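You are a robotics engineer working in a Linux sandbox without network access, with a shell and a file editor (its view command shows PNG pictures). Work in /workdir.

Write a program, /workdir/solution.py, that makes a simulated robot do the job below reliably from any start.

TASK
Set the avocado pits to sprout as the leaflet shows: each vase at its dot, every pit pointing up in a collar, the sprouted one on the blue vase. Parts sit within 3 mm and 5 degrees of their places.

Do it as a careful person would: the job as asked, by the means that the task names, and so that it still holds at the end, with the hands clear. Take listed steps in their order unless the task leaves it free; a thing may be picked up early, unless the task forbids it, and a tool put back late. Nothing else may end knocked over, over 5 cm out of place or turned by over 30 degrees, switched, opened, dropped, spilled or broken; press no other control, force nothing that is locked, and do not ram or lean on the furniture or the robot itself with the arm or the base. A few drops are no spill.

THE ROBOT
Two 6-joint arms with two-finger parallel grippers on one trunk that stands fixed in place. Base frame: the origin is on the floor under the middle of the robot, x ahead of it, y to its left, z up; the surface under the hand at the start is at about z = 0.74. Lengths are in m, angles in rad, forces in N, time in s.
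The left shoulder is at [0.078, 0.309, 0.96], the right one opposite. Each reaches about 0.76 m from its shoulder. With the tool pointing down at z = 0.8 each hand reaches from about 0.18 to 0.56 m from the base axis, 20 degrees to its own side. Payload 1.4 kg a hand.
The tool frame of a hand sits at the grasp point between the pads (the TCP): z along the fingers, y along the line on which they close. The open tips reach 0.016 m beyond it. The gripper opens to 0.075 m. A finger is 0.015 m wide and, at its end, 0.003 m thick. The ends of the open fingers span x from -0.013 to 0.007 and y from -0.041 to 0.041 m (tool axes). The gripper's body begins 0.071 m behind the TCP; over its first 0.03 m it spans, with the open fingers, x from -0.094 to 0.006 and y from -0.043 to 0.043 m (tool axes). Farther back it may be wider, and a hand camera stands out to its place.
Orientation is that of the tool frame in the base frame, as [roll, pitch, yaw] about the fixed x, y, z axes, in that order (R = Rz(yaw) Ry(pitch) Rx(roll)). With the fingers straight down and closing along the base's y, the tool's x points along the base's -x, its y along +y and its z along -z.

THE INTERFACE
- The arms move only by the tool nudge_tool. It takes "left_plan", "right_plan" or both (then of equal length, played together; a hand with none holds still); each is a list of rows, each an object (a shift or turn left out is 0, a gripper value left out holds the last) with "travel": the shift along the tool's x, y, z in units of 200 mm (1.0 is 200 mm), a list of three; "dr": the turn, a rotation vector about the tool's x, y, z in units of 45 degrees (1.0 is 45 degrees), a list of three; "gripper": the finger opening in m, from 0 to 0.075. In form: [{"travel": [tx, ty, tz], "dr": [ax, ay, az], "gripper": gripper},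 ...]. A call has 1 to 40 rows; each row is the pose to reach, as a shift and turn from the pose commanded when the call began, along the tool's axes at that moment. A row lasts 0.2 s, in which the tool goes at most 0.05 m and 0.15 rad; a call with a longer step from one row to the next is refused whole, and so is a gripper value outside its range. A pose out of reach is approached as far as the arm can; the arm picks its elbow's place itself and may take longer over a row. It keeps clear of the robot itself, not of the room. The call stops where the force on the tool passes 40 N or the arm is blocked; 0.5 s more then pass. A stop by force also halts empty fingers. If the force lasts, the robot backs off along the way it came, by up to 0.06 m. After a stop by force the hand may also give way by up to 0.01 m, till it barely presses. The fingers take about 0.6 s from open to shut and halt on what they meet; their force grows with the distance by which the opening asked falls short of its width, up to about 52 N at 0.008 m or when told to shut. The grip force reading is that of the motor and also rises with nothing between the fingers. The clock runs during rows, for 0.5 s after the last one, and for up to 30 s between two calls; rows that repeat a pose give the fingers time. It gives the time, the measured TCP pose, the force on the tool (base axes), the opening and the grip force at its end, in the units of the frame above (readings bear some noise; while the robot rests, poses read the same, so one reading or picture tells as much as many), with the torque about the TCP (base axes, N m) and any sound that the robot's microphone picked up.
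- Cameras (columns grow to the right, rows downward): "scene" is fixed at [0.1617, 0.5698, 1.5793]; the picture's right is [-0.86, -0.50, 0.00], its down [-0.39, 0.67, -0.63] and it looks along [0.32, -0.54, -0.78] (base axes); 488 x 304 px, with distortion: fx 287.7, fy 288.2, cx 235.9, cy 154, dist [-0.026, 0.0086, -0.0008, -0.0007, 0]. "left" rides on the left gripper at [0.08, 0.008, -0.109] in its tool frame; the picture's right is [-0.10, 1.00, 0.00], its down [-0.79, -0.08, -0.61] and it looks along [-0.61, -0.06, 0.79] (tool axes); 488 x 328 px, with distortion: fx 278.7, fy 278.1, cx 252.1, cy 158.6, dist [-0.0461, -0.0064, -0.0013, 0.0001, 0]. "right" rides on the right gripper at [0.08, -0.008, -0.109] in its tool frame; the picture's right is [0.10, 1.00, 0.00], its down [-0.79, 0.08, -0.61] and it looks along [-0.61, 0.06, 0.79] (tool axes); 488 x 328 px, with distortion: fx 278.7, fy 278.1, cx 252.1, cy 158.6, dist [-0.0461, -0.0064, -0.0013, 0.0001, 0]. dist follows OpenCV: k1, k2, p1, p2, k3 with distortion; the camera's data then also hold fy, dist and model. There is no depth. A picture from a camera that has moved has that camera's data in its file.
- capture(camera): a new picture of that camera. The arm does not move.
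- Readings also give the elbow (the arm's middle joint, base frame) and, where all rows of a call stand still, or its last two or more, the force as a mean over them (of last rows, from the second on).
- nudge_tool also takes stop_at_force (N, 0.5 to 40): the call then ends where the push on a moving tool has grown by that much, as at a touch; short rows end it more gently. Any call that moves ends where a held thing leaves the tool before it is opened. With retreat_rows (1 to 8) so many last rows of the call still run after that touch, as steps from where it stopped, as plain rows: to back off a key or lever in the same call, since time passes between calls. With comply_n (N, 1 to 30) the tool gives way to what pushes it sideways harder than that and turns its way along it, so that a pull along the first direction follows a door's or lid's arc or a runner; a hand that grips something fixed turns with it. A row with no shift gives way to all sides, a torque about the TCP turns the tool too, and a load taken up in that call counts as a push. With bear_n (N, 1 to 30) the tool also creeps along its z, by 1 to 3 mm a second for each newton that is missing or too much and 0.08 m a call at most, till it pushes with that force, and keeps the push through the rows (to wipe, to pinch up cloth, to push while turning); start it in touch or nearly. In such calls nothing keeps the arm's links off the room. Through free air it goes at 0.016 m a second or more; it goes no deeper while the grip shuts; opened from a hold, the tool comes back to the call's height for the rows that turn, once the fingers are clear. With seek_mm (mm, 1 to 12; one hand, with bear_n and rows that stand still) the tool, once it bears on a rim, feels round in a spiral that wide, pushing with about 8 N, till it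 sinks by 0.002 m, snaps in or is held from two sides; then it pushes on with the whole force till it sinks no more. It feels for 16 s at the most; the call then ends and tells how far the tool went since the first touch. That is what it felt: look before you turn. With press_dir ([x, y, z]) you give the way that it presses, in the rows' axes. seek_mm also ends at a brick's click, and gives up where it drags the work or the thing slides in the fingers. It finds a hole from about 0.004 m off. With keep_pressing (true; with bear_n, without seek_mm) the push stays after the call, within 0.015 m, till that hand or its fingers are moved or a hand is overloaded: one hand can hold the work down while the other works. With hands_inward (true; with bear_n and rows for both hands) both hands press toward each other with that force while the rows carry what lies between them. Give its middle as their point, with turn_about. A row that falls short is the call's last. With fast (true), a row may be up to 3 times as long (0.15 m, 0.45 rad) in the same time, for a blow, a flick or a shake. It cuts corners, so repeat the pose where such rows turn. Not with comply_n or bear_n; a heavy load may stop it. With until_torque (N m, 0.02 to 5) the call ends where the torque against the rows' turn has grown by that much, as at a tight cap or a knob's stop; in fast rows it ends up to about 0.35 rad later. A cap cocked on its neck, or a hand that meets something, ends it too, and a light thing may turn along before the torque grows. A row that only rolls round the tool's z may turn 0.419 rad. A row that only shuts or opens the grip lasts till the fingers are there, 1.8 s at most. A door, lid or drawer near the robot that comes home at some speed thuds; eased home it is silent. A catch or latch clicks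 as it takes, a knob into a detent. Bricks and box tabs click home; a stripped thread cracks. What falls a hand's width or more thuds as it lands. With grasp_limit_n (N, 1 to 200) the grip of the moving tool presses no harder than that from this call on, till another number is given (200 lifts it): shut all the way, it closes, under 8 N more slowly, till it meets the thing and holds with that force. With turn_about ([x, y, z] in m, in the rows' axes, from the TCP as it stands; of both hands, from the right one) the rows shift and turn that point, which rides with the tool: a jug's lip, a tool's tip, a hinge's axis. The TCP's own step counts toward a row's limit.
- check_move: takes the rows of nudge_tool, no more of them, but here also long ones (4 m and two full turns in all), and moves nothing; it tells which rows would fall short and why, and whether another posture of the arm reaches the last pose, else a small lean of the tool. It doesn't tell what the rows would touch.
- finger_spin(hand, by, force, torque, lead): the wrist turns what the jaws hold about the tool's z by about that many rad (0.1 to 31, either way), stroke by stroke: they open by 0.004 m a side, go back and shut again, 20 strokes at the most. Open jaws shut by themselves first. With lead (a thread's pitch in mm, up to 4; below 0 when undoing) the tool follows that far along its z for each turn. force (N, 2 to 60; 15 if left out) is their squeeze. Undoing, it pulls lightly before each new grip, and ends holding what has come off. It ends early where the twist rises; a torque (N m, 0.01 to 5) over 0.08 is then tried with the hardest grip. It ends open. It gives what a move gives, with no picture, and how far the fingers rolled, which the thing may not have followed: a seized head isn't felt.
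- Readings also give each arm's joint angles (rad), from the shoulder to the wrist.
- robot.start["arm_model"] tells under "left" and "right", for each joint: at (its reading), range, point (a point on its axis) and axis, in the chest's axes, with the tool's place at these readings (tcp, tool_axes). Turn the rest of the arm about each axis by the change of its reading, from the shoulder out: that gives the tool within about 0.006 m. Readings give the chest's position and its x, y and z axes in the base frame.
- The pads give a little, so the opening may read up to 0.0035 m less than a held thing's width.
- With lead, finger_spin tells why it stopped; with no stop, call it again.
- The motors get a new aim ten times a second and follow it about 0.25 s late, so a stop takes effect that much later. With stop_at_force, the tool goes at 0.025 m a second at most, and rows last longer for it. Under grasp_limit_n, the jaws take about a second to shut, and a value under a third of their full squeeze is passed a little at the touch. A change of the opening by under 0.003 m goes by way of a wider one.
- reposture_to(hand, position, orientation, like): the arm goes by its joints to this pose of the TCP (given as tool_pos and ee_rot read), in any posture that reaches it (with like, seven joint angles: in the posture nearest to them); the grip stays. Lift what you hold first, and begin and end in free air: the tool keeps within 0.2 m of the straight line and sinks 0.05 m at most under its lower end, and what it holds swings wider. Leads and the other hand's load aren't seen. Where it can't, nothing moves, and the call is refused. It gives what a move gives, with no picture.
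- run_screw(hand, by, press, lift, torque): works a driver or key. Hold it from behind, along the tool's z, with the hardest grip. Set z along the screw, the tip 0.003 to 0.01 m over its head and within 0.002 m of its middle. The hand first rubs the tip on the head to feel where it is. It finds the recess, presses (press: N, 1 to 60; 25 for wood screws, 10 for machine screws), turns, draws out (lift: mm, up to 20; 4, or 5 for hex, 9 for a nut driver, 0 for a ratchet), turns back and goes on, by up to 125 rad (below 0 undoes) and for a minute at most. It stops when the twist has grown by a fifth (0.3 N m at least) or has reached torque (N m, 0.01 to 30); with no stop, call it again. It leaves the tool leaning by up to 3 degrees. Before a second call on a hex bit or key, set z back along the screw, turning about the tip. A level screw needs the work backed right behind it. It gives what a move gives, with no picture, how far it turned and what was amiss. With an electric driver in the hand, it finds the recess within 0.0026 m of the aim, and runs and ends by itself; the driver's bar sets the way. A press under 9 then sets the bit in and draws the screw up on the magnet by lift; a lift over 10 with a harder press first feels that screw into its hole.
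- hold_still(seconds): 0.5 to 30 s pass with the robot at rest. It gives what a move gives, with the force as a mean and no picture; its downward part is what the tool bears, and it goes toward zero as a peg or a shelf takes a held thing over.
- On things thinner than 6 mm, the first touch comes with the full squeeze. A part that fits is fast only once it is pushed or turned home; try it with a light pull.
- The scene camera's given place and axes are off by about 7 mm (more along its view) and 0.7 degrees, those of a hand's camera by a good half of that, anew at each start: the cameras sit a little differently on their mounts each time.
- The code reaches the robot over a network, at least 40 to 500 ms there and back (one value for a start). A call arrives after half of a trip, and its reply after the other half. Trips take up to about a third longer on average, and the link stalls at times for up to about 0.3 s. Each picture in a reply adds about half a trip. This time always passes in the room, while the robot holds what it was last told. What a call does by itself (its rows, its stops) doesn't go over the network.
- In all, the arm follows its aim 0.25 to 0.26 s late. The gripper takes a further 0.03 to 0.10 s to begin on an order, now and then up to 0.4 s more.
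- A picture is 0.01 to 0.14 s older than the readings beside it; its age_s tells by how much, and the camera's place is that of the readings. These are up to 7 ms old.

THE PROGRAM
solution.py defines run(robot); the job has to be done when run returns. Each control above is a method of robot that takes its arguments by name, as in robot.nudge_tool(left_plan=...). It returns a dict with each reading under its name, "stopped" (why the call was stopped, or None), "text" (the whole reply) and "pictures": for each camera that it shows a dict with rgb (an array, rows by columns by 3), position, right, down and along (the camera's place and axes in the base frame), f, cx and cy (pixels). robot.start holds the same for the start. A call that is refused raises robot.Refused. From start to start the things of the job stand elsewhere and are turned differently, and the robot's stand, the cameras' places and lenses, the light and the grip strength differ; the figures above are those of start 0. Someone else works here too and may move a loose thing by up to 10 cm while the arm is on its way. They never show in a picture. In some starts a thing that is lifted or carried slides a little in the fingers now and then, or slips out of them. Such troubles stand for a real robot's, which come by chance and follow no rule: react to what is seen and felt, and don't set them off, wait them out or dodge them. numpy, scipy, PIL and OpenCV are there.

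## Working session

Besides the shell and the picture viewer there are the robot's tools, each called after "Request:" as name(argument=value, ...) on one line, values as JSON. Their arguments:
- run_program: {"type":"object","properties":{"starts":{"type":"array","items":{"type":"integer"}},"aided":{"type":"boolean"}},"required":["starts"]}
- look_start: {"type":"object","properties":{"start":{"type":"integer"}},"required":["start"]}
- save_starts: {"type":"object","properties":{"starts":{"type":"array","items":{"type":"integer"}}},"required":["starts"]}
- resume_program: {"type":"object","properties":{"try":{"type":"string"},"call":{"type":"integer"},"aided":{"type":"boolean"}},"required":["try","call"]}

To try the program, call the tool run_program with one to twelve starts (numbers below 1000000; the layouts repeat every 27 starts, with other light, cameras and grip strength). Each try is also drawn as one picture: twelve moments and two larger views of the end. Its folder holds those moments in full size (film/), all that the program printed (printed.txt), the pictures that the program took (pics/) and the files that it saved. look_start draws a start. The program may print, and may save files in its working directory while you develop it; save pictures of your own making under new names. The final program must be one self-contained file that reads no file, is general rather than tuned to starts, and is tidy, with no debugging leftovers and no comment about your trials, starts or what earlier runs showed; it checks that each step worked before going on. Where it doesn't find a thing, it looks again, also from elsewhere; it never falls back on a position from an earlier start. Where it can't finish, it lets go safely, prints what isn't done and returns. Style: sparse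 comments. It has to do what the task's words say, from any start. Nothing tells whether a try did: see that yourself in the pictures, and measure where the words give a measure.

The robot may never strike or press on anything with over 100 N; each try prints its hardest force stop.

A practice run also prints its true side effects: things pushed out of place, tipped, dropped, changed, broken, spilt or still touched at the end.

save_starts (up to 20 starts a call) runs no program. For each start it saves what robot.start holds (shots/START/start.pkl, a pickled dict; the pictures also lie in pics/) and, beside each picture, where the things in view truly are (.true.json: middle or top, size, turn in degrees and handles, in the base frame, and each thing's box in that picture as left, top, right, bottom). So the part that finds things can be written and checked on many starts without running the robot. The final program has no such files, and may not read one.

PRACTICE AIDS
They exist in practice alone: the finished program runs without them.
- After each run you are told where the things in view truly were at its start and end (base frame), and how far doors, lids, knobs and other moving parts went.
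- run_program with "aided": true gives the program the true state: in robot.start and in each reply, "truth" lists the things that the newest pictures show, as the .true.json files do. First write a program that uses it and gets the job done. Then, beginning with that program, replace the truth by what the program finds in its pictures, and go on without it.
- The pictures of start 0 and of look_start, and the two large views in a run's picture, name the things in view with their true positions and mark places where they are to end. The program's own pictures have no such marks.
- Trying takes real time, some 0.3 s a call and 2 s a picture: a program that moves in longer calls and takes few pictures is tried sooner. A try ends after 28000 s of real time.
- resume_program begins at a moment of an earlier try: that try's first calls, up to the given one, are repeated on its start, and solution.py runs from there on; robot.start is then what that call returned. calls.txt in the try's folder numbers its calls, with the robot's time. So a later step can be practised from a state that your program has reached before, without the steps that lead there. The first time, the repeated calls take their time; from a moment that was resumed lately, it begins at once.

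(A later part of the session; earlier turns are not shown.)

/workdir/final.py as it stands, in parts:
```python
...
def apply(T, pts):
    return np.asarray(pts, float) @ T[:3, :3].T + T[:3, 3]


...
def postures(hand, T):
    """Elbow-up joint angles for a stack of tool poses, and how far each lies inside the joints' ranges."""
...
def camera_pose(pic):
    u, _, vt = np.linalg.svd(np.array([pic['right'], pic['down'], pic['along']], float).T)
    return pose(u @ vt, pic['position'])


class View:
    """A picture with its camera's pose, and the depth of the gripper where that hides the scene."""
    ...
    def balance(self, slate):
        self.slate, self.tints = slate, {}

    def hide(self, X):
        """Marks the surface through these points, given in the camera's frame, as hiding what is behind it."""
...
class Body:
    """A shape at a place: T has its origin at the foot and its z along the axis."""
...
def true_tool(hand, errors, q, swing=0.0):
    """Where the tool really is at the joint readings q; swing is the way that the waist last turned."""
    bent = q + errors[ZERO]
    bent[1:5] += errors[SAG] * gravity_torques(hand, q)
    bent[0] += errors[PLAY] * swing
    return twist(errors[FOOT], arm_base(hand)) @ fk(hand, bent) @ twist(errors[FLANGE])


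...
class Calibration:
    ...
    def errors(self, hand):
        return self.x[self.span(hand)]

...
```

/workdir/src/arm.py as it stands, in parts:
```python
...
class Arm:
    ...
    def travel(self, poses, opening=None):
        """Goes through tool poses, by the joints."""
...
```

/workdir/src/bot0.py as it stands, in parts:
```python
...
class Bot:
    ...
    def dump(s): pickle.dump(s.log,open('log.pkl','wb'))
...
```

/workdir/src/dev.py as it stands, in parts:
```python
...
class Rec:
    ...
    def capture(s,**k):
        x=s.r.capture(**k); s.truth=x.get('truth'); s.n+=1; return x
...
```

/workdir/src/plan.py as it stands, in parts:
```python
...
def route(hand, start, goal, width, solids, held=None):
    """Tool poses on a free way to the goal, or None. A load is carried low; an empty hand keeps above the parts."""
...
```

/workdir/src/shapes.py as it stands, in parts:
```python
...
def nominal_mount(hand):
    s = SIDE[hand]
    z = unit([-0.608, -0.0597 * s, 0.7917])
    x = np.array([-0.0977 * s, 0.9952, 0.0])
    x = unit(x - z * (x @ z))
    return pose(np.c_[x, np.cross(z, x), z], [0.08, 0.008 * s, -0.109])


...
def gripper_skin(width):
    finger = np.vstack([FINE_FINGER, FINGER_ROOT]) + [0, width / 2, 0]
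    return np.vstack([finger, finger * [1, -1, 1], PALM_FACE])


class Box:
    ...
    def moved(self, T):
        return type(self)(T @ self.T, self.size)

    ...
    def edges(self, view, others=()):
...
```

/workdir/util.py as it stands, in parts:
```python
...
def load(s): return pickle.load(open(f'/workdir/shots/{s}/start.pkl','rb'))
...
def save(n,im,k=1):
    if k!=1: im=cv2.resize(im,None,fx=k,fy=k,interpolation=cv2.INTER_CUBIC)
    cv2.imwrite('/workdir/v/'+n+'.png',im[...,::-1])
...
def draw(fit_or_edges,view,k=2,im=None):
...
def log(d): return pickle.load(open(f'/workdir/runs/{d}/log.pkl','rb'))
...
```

```bash
cd /workdir; export OMP_NUM_THREADS=1 OPENBLAS_NUM_THREADS=1; tail -3 runs/019_start21/full.txt | cut -c1-170; cat > t9.py <<'E'
from util import *
from job import *
L,shots,cal=log('019_start24'); tr=pickle.load(open('runs/019_start24/trace.pkl','rb'))
k=[i for i,s in enumerate(shots) if np.array_equal(s['pic']['rgb'],L[177]['pic']['rgb'])][0]
for s in shots[k-2:k+2]:
    h=s['hand']; T=fk(h,s['q']); C=camera_pose(s['pic']); Tt=true_tool(h,cal.errors(h),s['q'],s['swing'])
    print(h,s['q'],T[:3,3]*1e3,(C@inv(nominal_mount(h)))[:3,3]*1e3,Tt[:3,3]*1e3,s['pic'].get('age_s'),[t['centre'] for t in s['truth'] if 'sprouted' in t['name']])
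    print('   aim',tr[s['n']-1][1],tr[s['n']-1][3:])
print(cal.errors('right')*1e3); print(cal.errors('left')*1e3)
E
python t9.py
```

```text
    route 0.018 4
    track sprout [(99, 0.92, 0.69, 2.9)] [ 0.9  -1.01 -3.09]
[354]  check True [ 0.67 -2.8  57.23] [-1.32  1.15 -2.78] [('white', [0.554, 0.057, 0.877], 0), ('sprouted', [0.554, 0.056, 0.919], 3)]
right [-0.04  1.09  1.16  0.47 -0.93 -1.  ] [ 606.39 -210.7   779.91] [ 605.29 -210.63  779.8 ] [ 612.17 -209.61  789.05] 0.046 [[0.606, -0.21, 0.801]]
   aim [-0.04  1.08  1.17  0.47 -0.93 -1.  ] (10, False, {'stop_at_force': 15})
right [-0.04  1.02  1.11  0.61 -0.92 -1.02] [ 607.05 -212.7   821.54] [ 606.46 -213.18  822.64] [ 612.51 -210.19  830.63] 0.04 [[0.605, -0.21, 0.844]]
   aim [-0.04  1.01  1.12  0.61 -0.93 -1.02] (7, False, {})
right [ 0.81  1.1   0.61  0.38  0.03 -0.03] [545.28 195.43 945.44] [543.32 192.61 940.75] [539.86 205.12 949.7 ] 0.027 [[0.532, 0.192, 0.923]]
   aim [ 0.81  1.1   0.64  0.42  0.03 -0.03] (28, False, {})
right [ 0.03  0.41  2.46 -0.58 -0.55 -0.37] [ 446.94 -214.97  802.73] [ 446.08 -215.38  803.72] [ 451.09 -208.84  814.43] 0.05 [[0.447, -0.208, 0.823]]
   aim [ 0.03  0.4   2.47 -0.58 -0.56 -0.37] (39, False, {})
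[ -9.78  -8.75   0.02  -3.7   -1.67  -3.26   0.9   -7.13  -9.51 -57.27 -54.41  14.09   0.93   0.63   7.16  15.48  -2.18  -4.81  -5.51  -0.11   0.44   0.43  -1.13]
[  0.56 -16.29   4.25   5.43   1.84  -6.11  10.81   0.54  -5.24  26.4  -10.88 -37.04   0.83   0.38   7.51  11.08  -2.19   6.56  -0.33  -1.23  -0.32   0.68  -0.45]
```

```bash
cd /workdir; export OMP_NUM_THREADS=1 OPENBLAS_NUM_THREADS=1; cat >> util.py <<'E'
def things_of(s):
    import job
    return [job.Body(job.SHAPES[n[0]] if n else job.STAND,T) if k=='Body' else getattr(job,k)(T,dict(Board=job.BOARD_SIZE,Block=job.BLOCK_SIZE,Leaflet=job.LEAFLET_SIZE)[k]) for k,n,T in s['things']]
def view_of(s,cal,slate=None):
    import job
    h=s['hand']; v=job.View(s['pic'],job.true_tool(h,cal.errors(h),s['q'],s['swing'])@cal.mounts[h]); v.pic,v.hand,v.q,v.swing,v.width=s['pic'],h,s['q'],s['swing'],s['width']
    v.hide(job.apply(job.inv(cal.mounts[h]),job.gripper_skin(v.width)))
    if slate is not None: v.balance(slate)
    return v
E
cat > t9.py <<'E'
from util import *
from job import *
L,shots,cal=log('019_start24'); tr=pickle.load(open('runs/019_start24/trace.pkl','rb'))
k=[i for i,s in enumerate(shots) if np.array_equal(s['pic']['rgb'],L[177]['pic']['rgb'])][0]
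s=shots[k]; v=view_of(s,cal); th=things_of(s)
im=draw([t.edges(v) for t in th if getattr(getattr(t,'shape',0),'kind',0)!='stand'],v)
save('a',np.ascontiguousarray(im[::-1,::-1]))
for t in tr[s['n']-3:s['n']+2]: print(t[1],t[2],true_tool('right',cal.errors('right'),t[1])[:3,3]*1e3,true_tool('right',cal.errors('right'),t[2])[:3,3]*1e3,t[3:])
for t in th[3:]: print(t.shape.kind,t.foot*1e3)
E
python t9.py; grep -n -B1 -A3 "^4[01][0-9] " runs/019_start24/calls.txt | sed -n 1,24p | tr '\n' ';'
```

```text
[-0.04  1.09  1.16  0.49 -0.93 -1.01] [-0.04  1.1   1.14  0.5  -0.92 -1.02] [ 611.75 -207.9   789.05] [ 612.89 -209.42  787.69] (3, False, {'grasp_limit_n': 15})
[-0.04  1.01  1.12  0.61 -0.93 -1.02] [-0.04  1.02  1.11  0.61 -0.92 -1.02] [ 611.68 -207.99  834.05] [ 612.47 -209.97  830.62] (7, False, {})
[ 0.81  1.1   0.64  0.42  0.03 -0.03] [ 0.81  1.1   0.61  0.38  0.03 -0.03] [531.61 199.9  935.67] [538.75 206.17 949.68] (28, False, {})
[ 0.81  1.1   0.64  0.42  0.03 -0.03] [ 0.8   1.11  0.61  0.42  0.03 -0.03] [531.61 199.9  935.67] [534.21 200.62 937.28] (3, False, {})
[ 0.03  0.4   2.47 -0.58 -0.56 -0.37] [ 0.03  0.41  2.46 -0.58 -0.55 -0.37] [ 450.51 -207.96  816.93] [ 451.3  -209.7   814.44] (39, False, {})
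stand [ 455.16 -201.56  752.  ]
stand [ 536.37 -265.56  752.  ]
stand [ 614.37 -199.    752.  ]
vase [535.94  16.85 764.  ]
vase [537.36 111.84 764.  ]
vase [538.79 206.83 764.  ]
collar [539.12 111.3  844.27]
collar [538.51 205.41 863.68]
collar [535.38  16.83 824.09]
pit [535.36  16.61 835.67]
pit [538.85 111.09 855.07]
pit [546.82 212.96 919.25]
399-399 734.0 s nudge_tool;400:400 734.1 s capture;401:401 736.7 s nudge_tool;402:402 736.8 s capture;403:403 741.2 s nudge_tool;404:404 741.4 s capture;405:405 744.1 s nudge_tool;406:406 744.3 s capture;407:407 748.5 s nudge_tool;408:408 748.6 s capture;409:409 753.0 s nudge_tool;410:410 756.6 s nudge_tool;411:411 756.8 s capture;412:412 759.8 s nudge_tool;413:413 759.9 s capture;414:414 763.3 s nudge_tool;415:415 763.4 s capture;416:416 767.2 s nudge_tool;417:417 767.3 s capture;418:418 770.7 s nudge_tool;419:419 770.9 s capture;420-420 777.5 s nudge_tool;421-421 777.7 s capture;422-422 781.5 s nudge_tool;
```

View /workdir/v/a.png

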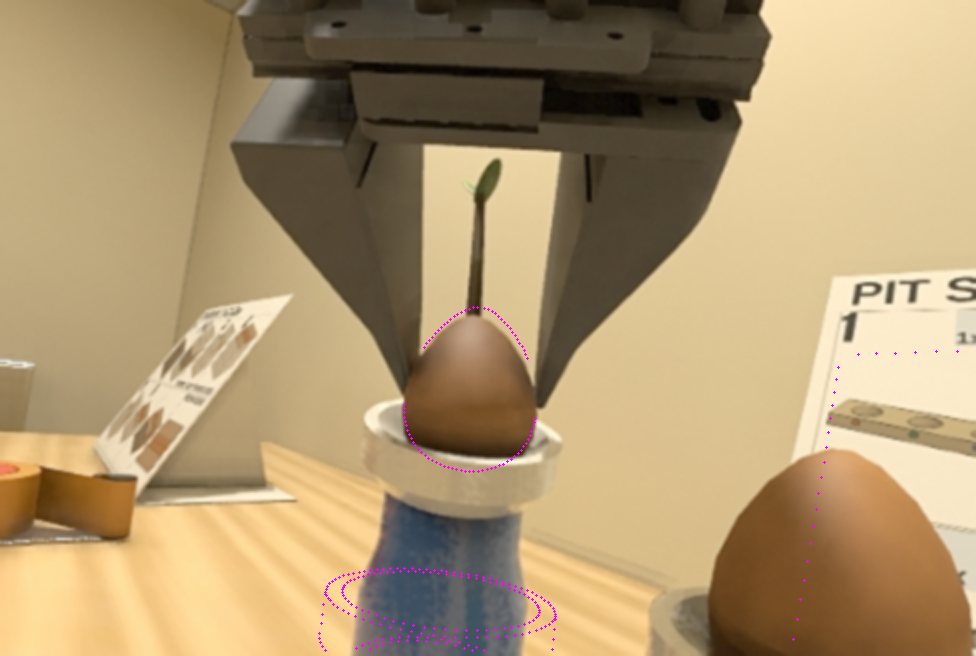

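```bash
cd /workdir; export OMP_NUM_THREADS=1 OPENBLAS_NUM_THREADS=1; cat > t9.py <<'E'
from util import *
from job import *
L,shots,cal=log('019_start24')
k=[i for i,s in enumerate(shots) if np.array_equal(s['pic']['rgb'],L[177]['pic']['rgb'])][0]
print(k,shots[k]['n'],k+shots[k]['n'])
E
python t9.py; sed -n 376,392p runs/019_start24/calls.txt | tr '\n' ';'; head -3 runs/019_start24/calls.txt; sed -n '/2) sprout right/,$p' runs/019_start24/full.txt | sed -n 9,20p | cut -c1-120
```

```text
121 265 386
376 686.9 s capture;377 690.7 s nudge_tool;378 690.8 s capture;379 692.0 s nudge_tool;380 693.1 s nudge_tool;381 694.1 s nudge_tool;382 695.2 s nudge_tool;383 698.0 s nudge_tool;384 700.1 s nudge_tool;385 700.2 s capture;386 706.7 s nudge_tool;387 706.8 s capture;388 708.4 s nudge_tool;389 716.9 s nudge_tool;390 717.0 s capture;391 718.2 s nudge_tool;392 719.3 s nudge_tool;1 4.0 s nudge_tool
2 6.5 s nudge_tool
3 9.1 s nudge_tool
[177]  TROUBLE the seat is not where it was
    in hand [(91, 0.89, [0.4, 0.2, -0.6, 2.5, -0.1, 1.5]), (92, 0.93, [0.6, 4.7, -1.2, 2.5, -0.1, 1.5])] 0.032
[178]      lower [ 0.22 -0.11 16.61] [ 0.5 -0.6  0.2] lag -2.5
      lower [-0.5  -0.06 10.55] [-0.3  0.1  1.4] lag -3.8
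      lower [-0.06  0.53  5.93] [-0.7 -0.5  0.4] lag -3.5
      lower [ 0.07 -0.55  0.93] [0.4 0.  0.3] lag -3.1
      lower [ 0.29 -0.13  0.23] [-0.7 -0.6  1.8] lag -3.1
    track sprout [(66, 0.89, 0.73, 4.2), (66, 0.83, 0.64, 2.3)] [ 0.63 -3.41  0.13]
[179]    track orange [(84, 0.69, 0.66, 0.1)] [-0.19  1.25  0.01]
[180]    track green [(105, 0.6, 0.83, 2.9)] [1.52 0.05 0.81]
[183]    track blue [(147, 0.63, 0.53, 0.9)] [-0.77  0.06  0.6 ]
[186]    track collar [(193, 0.8, 0.54, 0.3)] [ 0.11  0.84 -0.23]
```

```bash
cd /workdir; cat > solution.py <<'E'
import numpy as np
def run(robot):
    def show(r): print(round(r['clock'],2),r['right_tool_pos'],np.round(r['right_joint angles'],3),r['right_contact_force'],r['right_elbow'],r['stopped'])
    def cap():
        c=robot.capture(camera='right'); p=c['pictures']['right']; print('  ',np.round(p['position'],4),p.get('age_s'),[t['centre'] for t in c['truth'] if 'sprouted' in t['name']])
    show(robot.start); print(robot.start['text'][-500:])
    for i in range(3): cap()
    robot.capture(camera='scene')
    for i in range(2):
        show(robot.hold_still(seconds=0.5)); cap()
E
```

```text
(no output)
```

Request:
resume_program(try="019_start24", call=386, aided=true)

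```text
start 24: the program ran to its end; ended at 710 s after 8 calls; force stops 0; side effects: sprouter pit2 is still touched; picture: runs/020_start24/film.png
truly, at the start (base frame, m): stone vase block middle [0.533, 0.102, 0.767], turned 88.0 degrees; orange sprouting vase middle [0.513, 0.324, 0.787], turned 39.0 degrees; white pit collar middle [0.404, 0.113, 0.765], turned 31.0 degrees; plain avocado pit middle [0.445, -0.21, 0.781], turned -90.0 degrees; green sprouting vase middle [0.441, 0.224, 0.797], turned -19.0 degrees; white pit collar middle [0.435, 0.0, 0.765], turned -90.0 degrees; plain avocado pit middle [0.525, -0.275, 0.781], turned -90.0 degrees; blue sprouting vase middle [0.765, 0.235, 0.764], turned -91.0 degrees; white pit collar middle [0.359, -0.021, 0.758], turned -90.0 degrees; sprouted avocado pit middle [0.606, -0.21, 0.801], turned -90.0 degrees; short slate board middle [0.525, 0.0, 0.751], turned -90.0 degrees
truly, at the end (base frame, m): stone vase block middle [0.533, 0.102, 0.767], turned 88.0 degrees; orange sprouting vase middle [0.529, 0.007, 0.799], turned 10.0 degrees; white pit collar middle [0.535, 0.101, 0.857], turned 40.0 degrees; plain avocado pit middle [0.529, 0.007, 0.858], turned -69.0 degrees; green sprouting vase middle [0.534, 0.102, 0.809], turned -22.0 degrees; white pit collar middle [0.529, 0.007, 0.837], turned -81.0 degrees; plain avocado pit middle [0.535, 0.101, 0.878], turned -64.0 degrees; blue sprouting vase middle [0.536, 0.196, 0.819], turned -86.0 degrees; white pit collar middle [0.535, 0.196, 0.877], turned -89.0 degrees; sprouted avocado pit middle [0.538, 0.198, 0.948], turned -111.0 degrees; short slate board middle [0.525, 0.0, 0.751], turned -90.0 degrees; sprouter leaflet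 middle [0.802, -0.015, 0.873], turned -86.0 degrees; red tape gun middle [0.374, 0.669, 0.769], turned 10.0 degrees
truly, parts that move: brown carton right wall turns from 90 (shut) to 0 (open) degrees: 2 at the start, 2 to 2 on the way, 2 at the end; brown carton right bottom flap turns from 90 (shut) to 0 (open) degrees: -0 at the start, -0 to -0 on the way, -0 at the end; brown carton back top flap turns from 90 (shut) to 0 (open) degrees: 0 at the start, 0 to 0 on the way, 0 at the end; brown carton back wall turns from 90 (shut) to 0 (open) degrees: 178 at the start, 178 to 178 on the way, 178 at the end; brown carton back bottom flap turns from 90 (shut) to 0 (open) degrees: 0 at the start, 0 to 0 on the way, 0 at the end
706.7 [0.5459, 0.1946, 0.9456] [ 0.805  1.105  0.     0.609  0.377  1.602 -0.028] [-3.3, -3.7, 2.3] [0.2384, -0.1177, 1.0778] None
: [0.0783, 0.3125, 1.2255]
right_tool_pos: [0.5459, 0.1946, 0.9456]
right_ee_rot: [-3.06, 1.049, -2.28]
right_contact_force: [-3.3, -3.7, 2.3]
right_ft_torque: [-0.01, 0.01, -0.03]
right_width: 0.0329
right_grasp_force: 12.9
right_joint angles: [0.805, 1.105, 0.0, 0.609, 0.377, 1.602, -0.028]
right_elbow: [0.2384, -0.1177, 1.0778]
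right joints allow a turn about the tool's z of: [2.094, -1.92]
chest position: [-0.0001, -0.0, 0.9599]
chest axes: [[1.0, 0.0, 0.0], [0.0, 1.0, 0.0], [0.0, 0.0, 1.0]]
   [0.4549 0.0908 0.9282] 0.027 [[0.532, 0.192, 0.923]]
   [0.452  0.0878 0.9251] 0.048 [[0.532, 0.192, 0.925]]
   [0.4507 0.0866 0.9243] 0.036 [[0.534, 0.194, 0.932]]
708.7 [0.5404, 0.1892, 0.9332] [ 0.805  1.11   0.     0.609  0.424  1.602 -0.028] [-3.6, -4.0, -1.7] [0.2377, -0.114, 1.0773] None
   [0.451  0.087  0.9258] 0.054 [[0.538, 0.198, 0.948]]
710.1 [0.5404, 0.1892, 0.9332] [ 0.805  1.11   0.     0.609  0.424  1.602 -0.028] [-2.9, -3.7, -0.9] [0.2377, -0.114, 1.0773] None
   [0.451  0.087  0.9258] 0.052 [[0.538, 0.198, 0.948]]
```

```bash
cd /workdir; export OMP_NUM_THREADS=1 OPENBLAS_NUM_THREADS=1; cat > t9.py <<'E'
from util import *
from job import *
L,shots,cal=log('019_start24'); tr=pickle.load(open('runs/019_start24/trace.pkl','rb'))
s=shots[120]; th=things_of(s); e=cal.errors('right'); T0=true_tool('right',e,s['q'],s['swing']); T1=true_tool('right',e,tr[264][1],1)
held=th[-1].moved(inv(T0)); way=route('right',T0,T1,.033,th[:-1],held)
class R: start={'right_joint angles':[0]*7,'right_ee_rot':[0,0,0],'right_tool_pos':[0,0,0],'right_width':0,'right_contact_force':0}
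a=Arm(R,'right'); a.errors=e; a.q=s['q']; a.aim=fk('right',tr[263][1]); out=[]
a.send=lambda aims,o=None: out.extend(aims)
a.travel(way); print(len(out))
for T in out: print(postures('right',T)[0],T[:3,3]*1e3)
pickle.dump((a.aim,out),open('v/way.pkl','wb'))
print(load(24)['arm_model']['right'])
E
python t9.py | cut -c1-900
```

```text
28
[-0.04  1.    1.1   0.63 -0.93 -1.02] [ 607.12 -211.18  833.1 ]
[-0.04  0.98  1.05  0.7  -0.92 -1.02] [ 608.14 -212.17  853.01]
[-0.04  0.96  1.01  0.77 -0.92 -1.02] [ 608.03 -213.12  873.11]
[-0.04  0.96  0.99  0.8  -0.92 -1.02] [ 607.65 -213.49  881.48]
[-0.04  0.96  0.98  0.8  -0.92 -1.01] [ 608.3  -210.85  881.44]
[-0.02  0.96  0.97  0.79 -0.9  -0.99] [ 610.16 -202.94  881.4 ]
[ 0.01  0.97  0.95  0.79 -0.86 -0.95] [ 612.98 -189.85  881.53]
[ 0.06  0.98  0.92  0.78 -0.81 -0.9 ] [ 616.35 -171.7   882.12]
[ 0.11  1.    0.88  0.77 -0.75 -0.84] [ 619.7  -148.76  883.48]
[ 0.17  1.01  0.83  0.75 -0.68 -0.77] [ 622.34 -121.4   885.95]
[ 0.24  1.03  0.78  0.74 -0.61 -0.69] [623.53 -90.21 889.75]
[ 0.31  1.05  0.73  0.72 -0.53 -0.61] [622.59 -56.03 895.  ]
[ 0.38  1.07  0.67  0.71 -0.44 -0.52] [618.99 -19.95 901.67]
[ 0.46  1.09  0.62  0.69 -0.36 -0.44] [612.5   16.71 909.56]
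[ 0.53  1.11  0.56  0.68 -0.28 -0.35] [603.28  52.53 918.31]
[ 0.59  1.12  0.51  0.66 -0.21 -0.27] [591.9   86.08 927.45]
[ 0.65  1.14  0.47  0.65 -0.14 -0.2 ] [579.29 116.14 936.46]
[ 0.71  1.15  0.43  0.64 -0.08 -0.14] [566.6  141.69 944.76]
[ 0.75  1.16  0.4   0.63 -0.03 -0.09] [555.08 162.04 951.84]
[ 0.78  1.17  0.37  0.62  0.01 -0.06] [545.9  176.77 957.25]
[ 0.8   1.18  0.36  0.62  0.03 -0.03] [539.98 185.67 960.64]
[ 0.81  1.18  0.35  0.62  0.03 -0.03] [537.94 188.64 961.8 ]
[ 0.81  1.17  0.38  0.6   0.03 -0.03] [538.25 189.02 959.05]
[ 0.81  1.15  0.45  0.55  0.03 -0.03] [538.73 189.65 951.71]
[ 0.81  1.13  0.54  0.49  0.03 -0.03] [538.63 189.72 942.39]
[ 0.81  1.11  0.61  0.44  0.03 -0.03] [537.98 189.19 934.7 ]
[ 0.81  1.1   0.64  0.42  0.03 -0.03] [537.61 188.85 931.73]
[ 0.81  1.1   0.64  0.42  0.03 -0.03] [537.61 188.85 931.73]
{'at': [-0.50824, 0.0932, 0.0, 1.73172, 1.31127, 1.58144, -0.50405], 'range': [[-2.58309, 3.01942], [-1.53589, 2.05949], [0.0, 0.0], [0.03491, 3.05433], [-1.53589, 1.53589], [0.03491, 3.10669], [-2.05949, 2.05949]], 'point': [[0.06, -0.3, -0.0409], [0.0775, -0.3097, 0.0], [0.0775, -0.3097, 0.0], [0.099, -0.3217, 0.2629], [0.3193, -0.4444, 0.2593], [0.3541, -0.4638, 0.1855], [0.3196, -0.445, 0.15]], 'axis': [[0.0, 0.0, 1.0], [0.4866, 0.8736, 0.0], [0.0, 0.0, 0.0], [0.4866, 0.8736, 0.0], [0.4866, 0.8736, 0.0], [-0.8736, 0.4866, -0.0053], [-0.0006, -0.0119, -0.9999]], 'slides': [False, False, False, False, False, False, False], 'tcp': [0.2755, -0.4464, 0.0191], 'tool_axes': [[-1.0, 0.0042, 0.0006], [0.0041, 0.9999, -0.0119], [-0.0006, -0.0119, -0.9999]]}
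```

```bash
cd /workdir; ls; wc -l src/*.py; cat main_dev.py; cat ed.py; cat brief.sh
```

```text
an1.pkl
an1.py
an10.py
an11.py
an12.py
an13.py
an14.py
an15.py
an16.py
an2.pkl
an2.py
an20.py
an21.py
an3.py
an4.py
an5.py
an6.py
an7.py
an8.py
an9.py
brief.sh
build.py
ed.py
exp1.py
final.py
main_dev.py
pics
runs
sheet.py
shots
solution.py
src
src_bak1
start0
t1.py
t2.py
t3.py
t4.py
t5.py
t6.py
t7.py
t8.py
t9.py
truths.txt
util.py
v
   119 src/arm.py
    31 src/bot0.py
   111 src/calib.py
    46 src/dev.py
    33 src/exp.py
   124 src/find.py
   253 src/job.py
   125 src/kin.py
   143 src/parts.py
   236 src/plan.py
   245 src/scene.py
   173 src/shapes.py
   250 src/vision.py
   216 src/watch.py
  2105 total
import sys
sys.path.insert(0,'/workdir/src')
from dev import *
def run(robot):
    def body(job):
        try: job.work()
        finally: job.finish()
    dev_run(robot,body)
def sub(f,a,b,c=1):
    f='/workdir/src/'+f+'.py'; s=open(f).read(); assert a in s,(f,a); open(f,'w').write(s.replace(a,b,c))
def cut(f,a,b,new=''):
    f='/workdir/src/'+f+'.py'; s=open(f).read(); i=s.index(a); j=s.index(b,i) if b else len(s); open(f,'w').write(s[:i]+new+s[j:])
#!/bin/bash
for d in "$@"; do echo "== $d"; grep -E "^ ?\(|check False|STOP|TROUBLE|search|Error|Trouble|block" runs/$d/full.txt | sed -E "s/, \('[a-z]+', \[[^]]*\], [0-9]+\)\]$/]/; s/ +/ /g; s/; the commanded pose is now the measured one//; s/ cost / /; s/direct //; s/stopped in //" | tr -d "'" | cut -c1-130; done
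```

```bash
cd /workdir; cat src/job.py
```

```text
from contextlib import suppress
from watch import *

STEPS = [(name, level) for level in range(3) for name in VASES]
# For each level: how far a part goes down into what carries it, and the tilt that passes.
ENTRY = (SOCKET_DEPTH, COLLAR_SINK, 0.012)
GOOD_TILT = np.radians([8.0, 2.5, 3.0])


class Load:
    """A part in the fingers. body is its pose in the tool's frame; grasped is that pose as of the last slip."""

    def __init__(self, arm, part, body):
        self.arm, self.part, self.body, self.grasped = arm, part, body, body

    def measure(self, view, others=()):
        tool, turn = self.arm.tool, 0.025 if self.part.shape.kind == 'pit' else 0.006
        body, R = self.grasped.moved(tool), tool[:3, :3]
        fit = fit_solid(body, [view], [turn, 0.012, turn, 0.0006, 0.0004, 0.0006], others, R)
        fits = [fit]  #dbg
        for spread in (1, 3):
            slid = fit_solid(body, [view], [turn, 0.08 * spread, turn, 0.004 * spread, 0.0004, 0.004 * spread], others, R)
            fits.append(slid)  #dbg
            if slid.support > fit.support + 0.08:
                fit, self.grasped = slid, slid.solid.moved(inv(tool))
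            if fit.support > 0.5:
                break
        print('    in hand', [(f.count, round(f.support, 2), np.round(f.x[:6] * [57, 57, 57, 1e3, 1e3, 1e3], 1).tolist()) for f in fits], self.arm.width)  #dbg
        self.job.log('in hand', fit, [view])  #dbg
        self.body = fit.solid.moved(inv(tool))


class Job(Watch):
    load = None

    def obstacles(self, hand):
        return [solid for solid in super().obstacles(hand) if not self.load or solid is not self.load.part.body]

    def work(self):
        self.survey()
        for _ in range(3):
            for step in STEPS:
                self.complete(step)
            block = self.scene.block
            self.review(self.looks(block.centre + 0.09 * UP, (-0.4, 0.4), 0.45, 0.3, self.scene.parts))
            if not self.undone():
                return
        for step in STEPS:
            self.complete(step)

    def undone(self):
        return [step for step in STEPS if self.scene is None or not self.scene.is_done(*step)]

    def complete(self, step):
        upset = False
        for _ in range(10):
            try:
                if upset:
                    self.unload()
                    self.review(self.sweep())
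                    upset = False
                waiting = [earlier for earlier in self.undone() if STEPS.index(earlier) <= STEPS.index(step)]
                if not waiting:
                    return
                self.advance(waiting[0])
            except Trouble as trouble:
                print('  TROUBLE', trouble)  #dbg
                upset = True
        if step in self.undone():
            raise Trouble('a part could not be seated')

    def advance(self, step):
        """Does one carry, or one check, toward a step."""
        scene = self.scene
        if scene.lost():
            self.search([])
        if getattr(scene.seated(*step), 'sound', False) is None:
            return self.check(scene.seated(*step), step, [])
        plan = scene.next_carry(*step)
        if plan is None:
            for part in scene.candidates(*step):
                if part.body and not part.sound:
                    self.confirm(part, [])
            raise Trouble('no way was found to take the part')
        part, carry = plan
        direct = np.allclose(carry.landing.T, scene.seat(*step))
        print('\n', step, part.name, carry.hand, 'cost %.1f' % carry.cost, 'h %.3f' % carry.height, 'lean %.0f' % np.degrees(angle(carry.pick[:3, 2], -UP)), 'direct' if direct else 'stopover', 't %.0f' % self.robot.clock)  #dbg
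        if not self.pick(part, carry):
            return
        if direct and self.seat(step):
            view = self.release()
            part.body = Body(part.shape, scene.seat(*step))
            self.check(part, step, [view])
        else:
            self.put_down([] if direct else [carry.landing])

    def pick(self, part, carry):
        arm, grip = self.use(carry.hand), grip_for(part.shape)
        planned, hold = part.body, part.body.moved(inv(carry.pick))
        away = stand_off(arm.hand, carry.pick, grip.opening, self.scene.surroundings())
        self.go(arm, away, grip.opening)
        view = arm.look()
        if not self.track(part, [view], 0.006):
            part.lose()
            self.search([view])
            return False
        if np.linalg.norm(part.body.centre - planned.centre) > 0.008 or angle(part.body.axis, planned.axis) > 0.15:
            return False
        arrived = arm.move(shifted(aligned(hold, part.body, carry.pick), 0.003 * UP), stop_at_force=15)
        if arrived and self.track(part, [arm.look()], 0.002):
            arm.settle(aligned(hold, part.body, carry.pick), 0.0005, stop_at_force=15)
            print('    at', (arm.tool - aligned(hold, part.body, carry.pick))[:3, 3] * 1e3, arm.force)  #dbg
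            held = part.body.moved(inv(arm.tool))
            arm.grip(0, grasp_limit_n=grip.force)
            print('    shut', arm.width, (part.body.moved(inv(arm.tool)).foot - held.foot) * 1e3)  #dbg
            if abs(arm.width - 2 * part.shape.radius + 0.001) < 0.004:
                axis = held.axis if part.shape.kind == 'pit' else unit(held.axis * [1, 0, 1])
                middle = (held.foot + carry.height * held.axis) * [1, 0, 1]
                self.load = Load(arm, part, Body(part.shape, pose(upright(axis), middle - carry.height * axis)))
                self.load.job = self  #dbg
                if not arm.move(shifted(arm.tool, LIFT * UP)):
                    raise Trouble('the lift was stopped')
                self.look_at_load()
                return True
            arm.grip(grip.opening)
        arm.move(away)
        part.lose()
        return False

    def look_at_load(self):
        load = self.load
        if load.arm.width < 0.012:
            raise Trouble('the part slipped out')
        view = load.arm.look()
        load.measure(view, self.scene.things(load.part))
        return view

    def hover(self, goal, height):
        """Brings the load over a goal; gives the tool's pose at the goal, or None if there is none."""
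        load = self.load
        cost, T = set_down(load.arm.hand, load.body, goal, self.scene.surroundings(load.part))
        if cost == np.inf:
            return None
        self.go(load.arm, shifted(T, height * UP), held=load.body)
        return T

    def sight(self, step, T):
        """Measures the load and what is to carry it in one view; gives the tool's pose that brings them together."""
        scene, load, (name, level) = self.scene, self.load, step
        view = self.look_at_load()
        under = scene.seated(name, level - 1) if level else None
        solid, turn = under.body if level else scene.block, (0.003, 0.004, 0.02)[level]
        others = scene.things(under, solid, load.part, scene.board) + [load.body.moved(load.arm.tool)]
        fit = fit_solid(solid, [view], [turn, turn, 0.004, 0.0015, 0.0015, 0.001], others)
        if fit.support < 0.55:
            wide = fit_solid(solid, [view], [turn + 0.006, turn + 0.006, 0.01, 0.004, 0.004, 0.004], others)
            fit = wide if wide.support > fit.support + 0.1 else fit
        print('    under', fit.count, round(fit.support, 2), fit.x[:6] * [57, 57, 57, 1e3, 1e3, 1e3])  #dbg
        self.log('under', fit, [view])  #dbg
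        if fit.support < 0.35 and fit.count > 25:
            raise Trouble('the seat is not where it was')
        return aligned(load.body, Body(load.part.shape, scene.seat(name, level, fit.solid)), T)

    def seat(self, step):
        """Takes the load down into its seat; False if it will not go."""
        arm, level = self.load.arm, step[1]
        T = self.hover(Body(self.load.part.shape, self.scene.seat(*step)), ENTRY[level] + 0.018)
        if T is None:
            return False
        ahead = unit(np.cross(T[:3, 1], UP))
        for offset in (0, 0, 0.0013, -0.0013, 0.0026, -0.0026):
            for height in (ENTRY[level] + 0.006, 0.004 if level else ENTRY[level] + 0.0025):
                T = shifted(self.sight(step, T), offset * ahead)
                arm.lower(shifted(T, height * UP), 0.006)
            T = shifted(self.sight(step, T), offset * ahead)
            left = arm.lower(T, 0.002 if level == 2 else 0.003)
            print('  down', (arm.tool - T)[:3, 3] * 1e3, self.true(self.load.part))  #dbg
            if left < 0.004:
                return True
            arm.move(shifted(T, (ENTRY[level] + 0.012) * UP))
        return False

    def put_down(self, landings):
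        """Sets the load on the first of some landings, or else of the free spots, that the hand can reach."""
        load = self.load
        for landing in landings + self.scene.stopovers(load.part):
            T = self.hover(landing, 0.025)
            if T is not None:
                self.look_at_load()
                load.arm.lower(shifted(aligned(load.body, landing, T), -0.002 * UP), 0.005)
                view = self.release()
                if not self.track(load.part, [view], 0.006):
                    load.part.lose()
                    self.search([view])
                return
        raise Trouble('there is no place to put the part down')

    def release(self):
        """Opens the fingers and draws back; gives a view from there."""
        arm, part = self.load.arm, self.load.part
        part.body, part.sound, self.load = self.load.body.moved(arm.tool), None, None
        opening = grip_for(part.shape).release
        arm.grip(opening)
        arm.move(stand_off(arm.hand, arm.tool, opening, self.scene.surroundings()), stop_at_force=15)
        return arm.look()

    def check(self, part, step, views):
        """Measures how a part sits at its seat."""
        seat, level = self.scene.seat(*step), step[1]
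        if level == 2 or not views:
            views += self.looks(part.body.centre, (-0.7, 0.7), 0.25, 0.2, [part])
        if not views or not self.track(part, views, 0.002, level == 0):
            part.lose()
            return self.search(views)
        part.sound = bool(part.body.tilt < GOOD_TILT[level] and np.linalg.norm(part.body.foot - seat[:3, 3]) < 0.005)
        print('  check', part.sound, part.body.axis * 57.3, (part.body.foot - seat[:3, 3]) * 1e3, self.true(part))  #dbg
        if part.sound and level == 0:
            part.body = Body(part.shape, seat)

    def unload(self):
        """Puts down what the fingers still hold, or else notes it as lost."""
        load = self.load
        if load and load.arm.grip(0) and load.arm.width > 0.012:
            self.put_down([])
        elif load:
            load.part.body, self.load = load.body.moved(load.arm.tool), None
            load.part.lose()

    def finish(self):
        """Lets go of any load and takes the hands clear."""
        with suppress(Trouble):
            self.unload()
        if self.load:
            arm = self.load.arm
            arm.lower(shifted(arm.tool, (TABLE_Z - arm.tool[2, 3]) * UP), 0.01)
            self.release()
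        if self.scene and self.busy:
            arm = self.arms[self.busy]
            try:
                self.go(arm, self.park(self.busy))
            except Trouble:
                self.rise(arm)


def run(robot):
    job = Job(robot)
    for stage in (job.work, job.finish):
        try:
            stage()
        except Exception as trouble:
            print('Stopped:', trouble)
    left = ['%s %s' % (('the', 'a collar on the', 'a pit on the')[level], name + ' vase') for name, level in job.undone()]
    print('Not in place: ' + ', '.join(left) if left else 'All three pits are set to sprout.')
```

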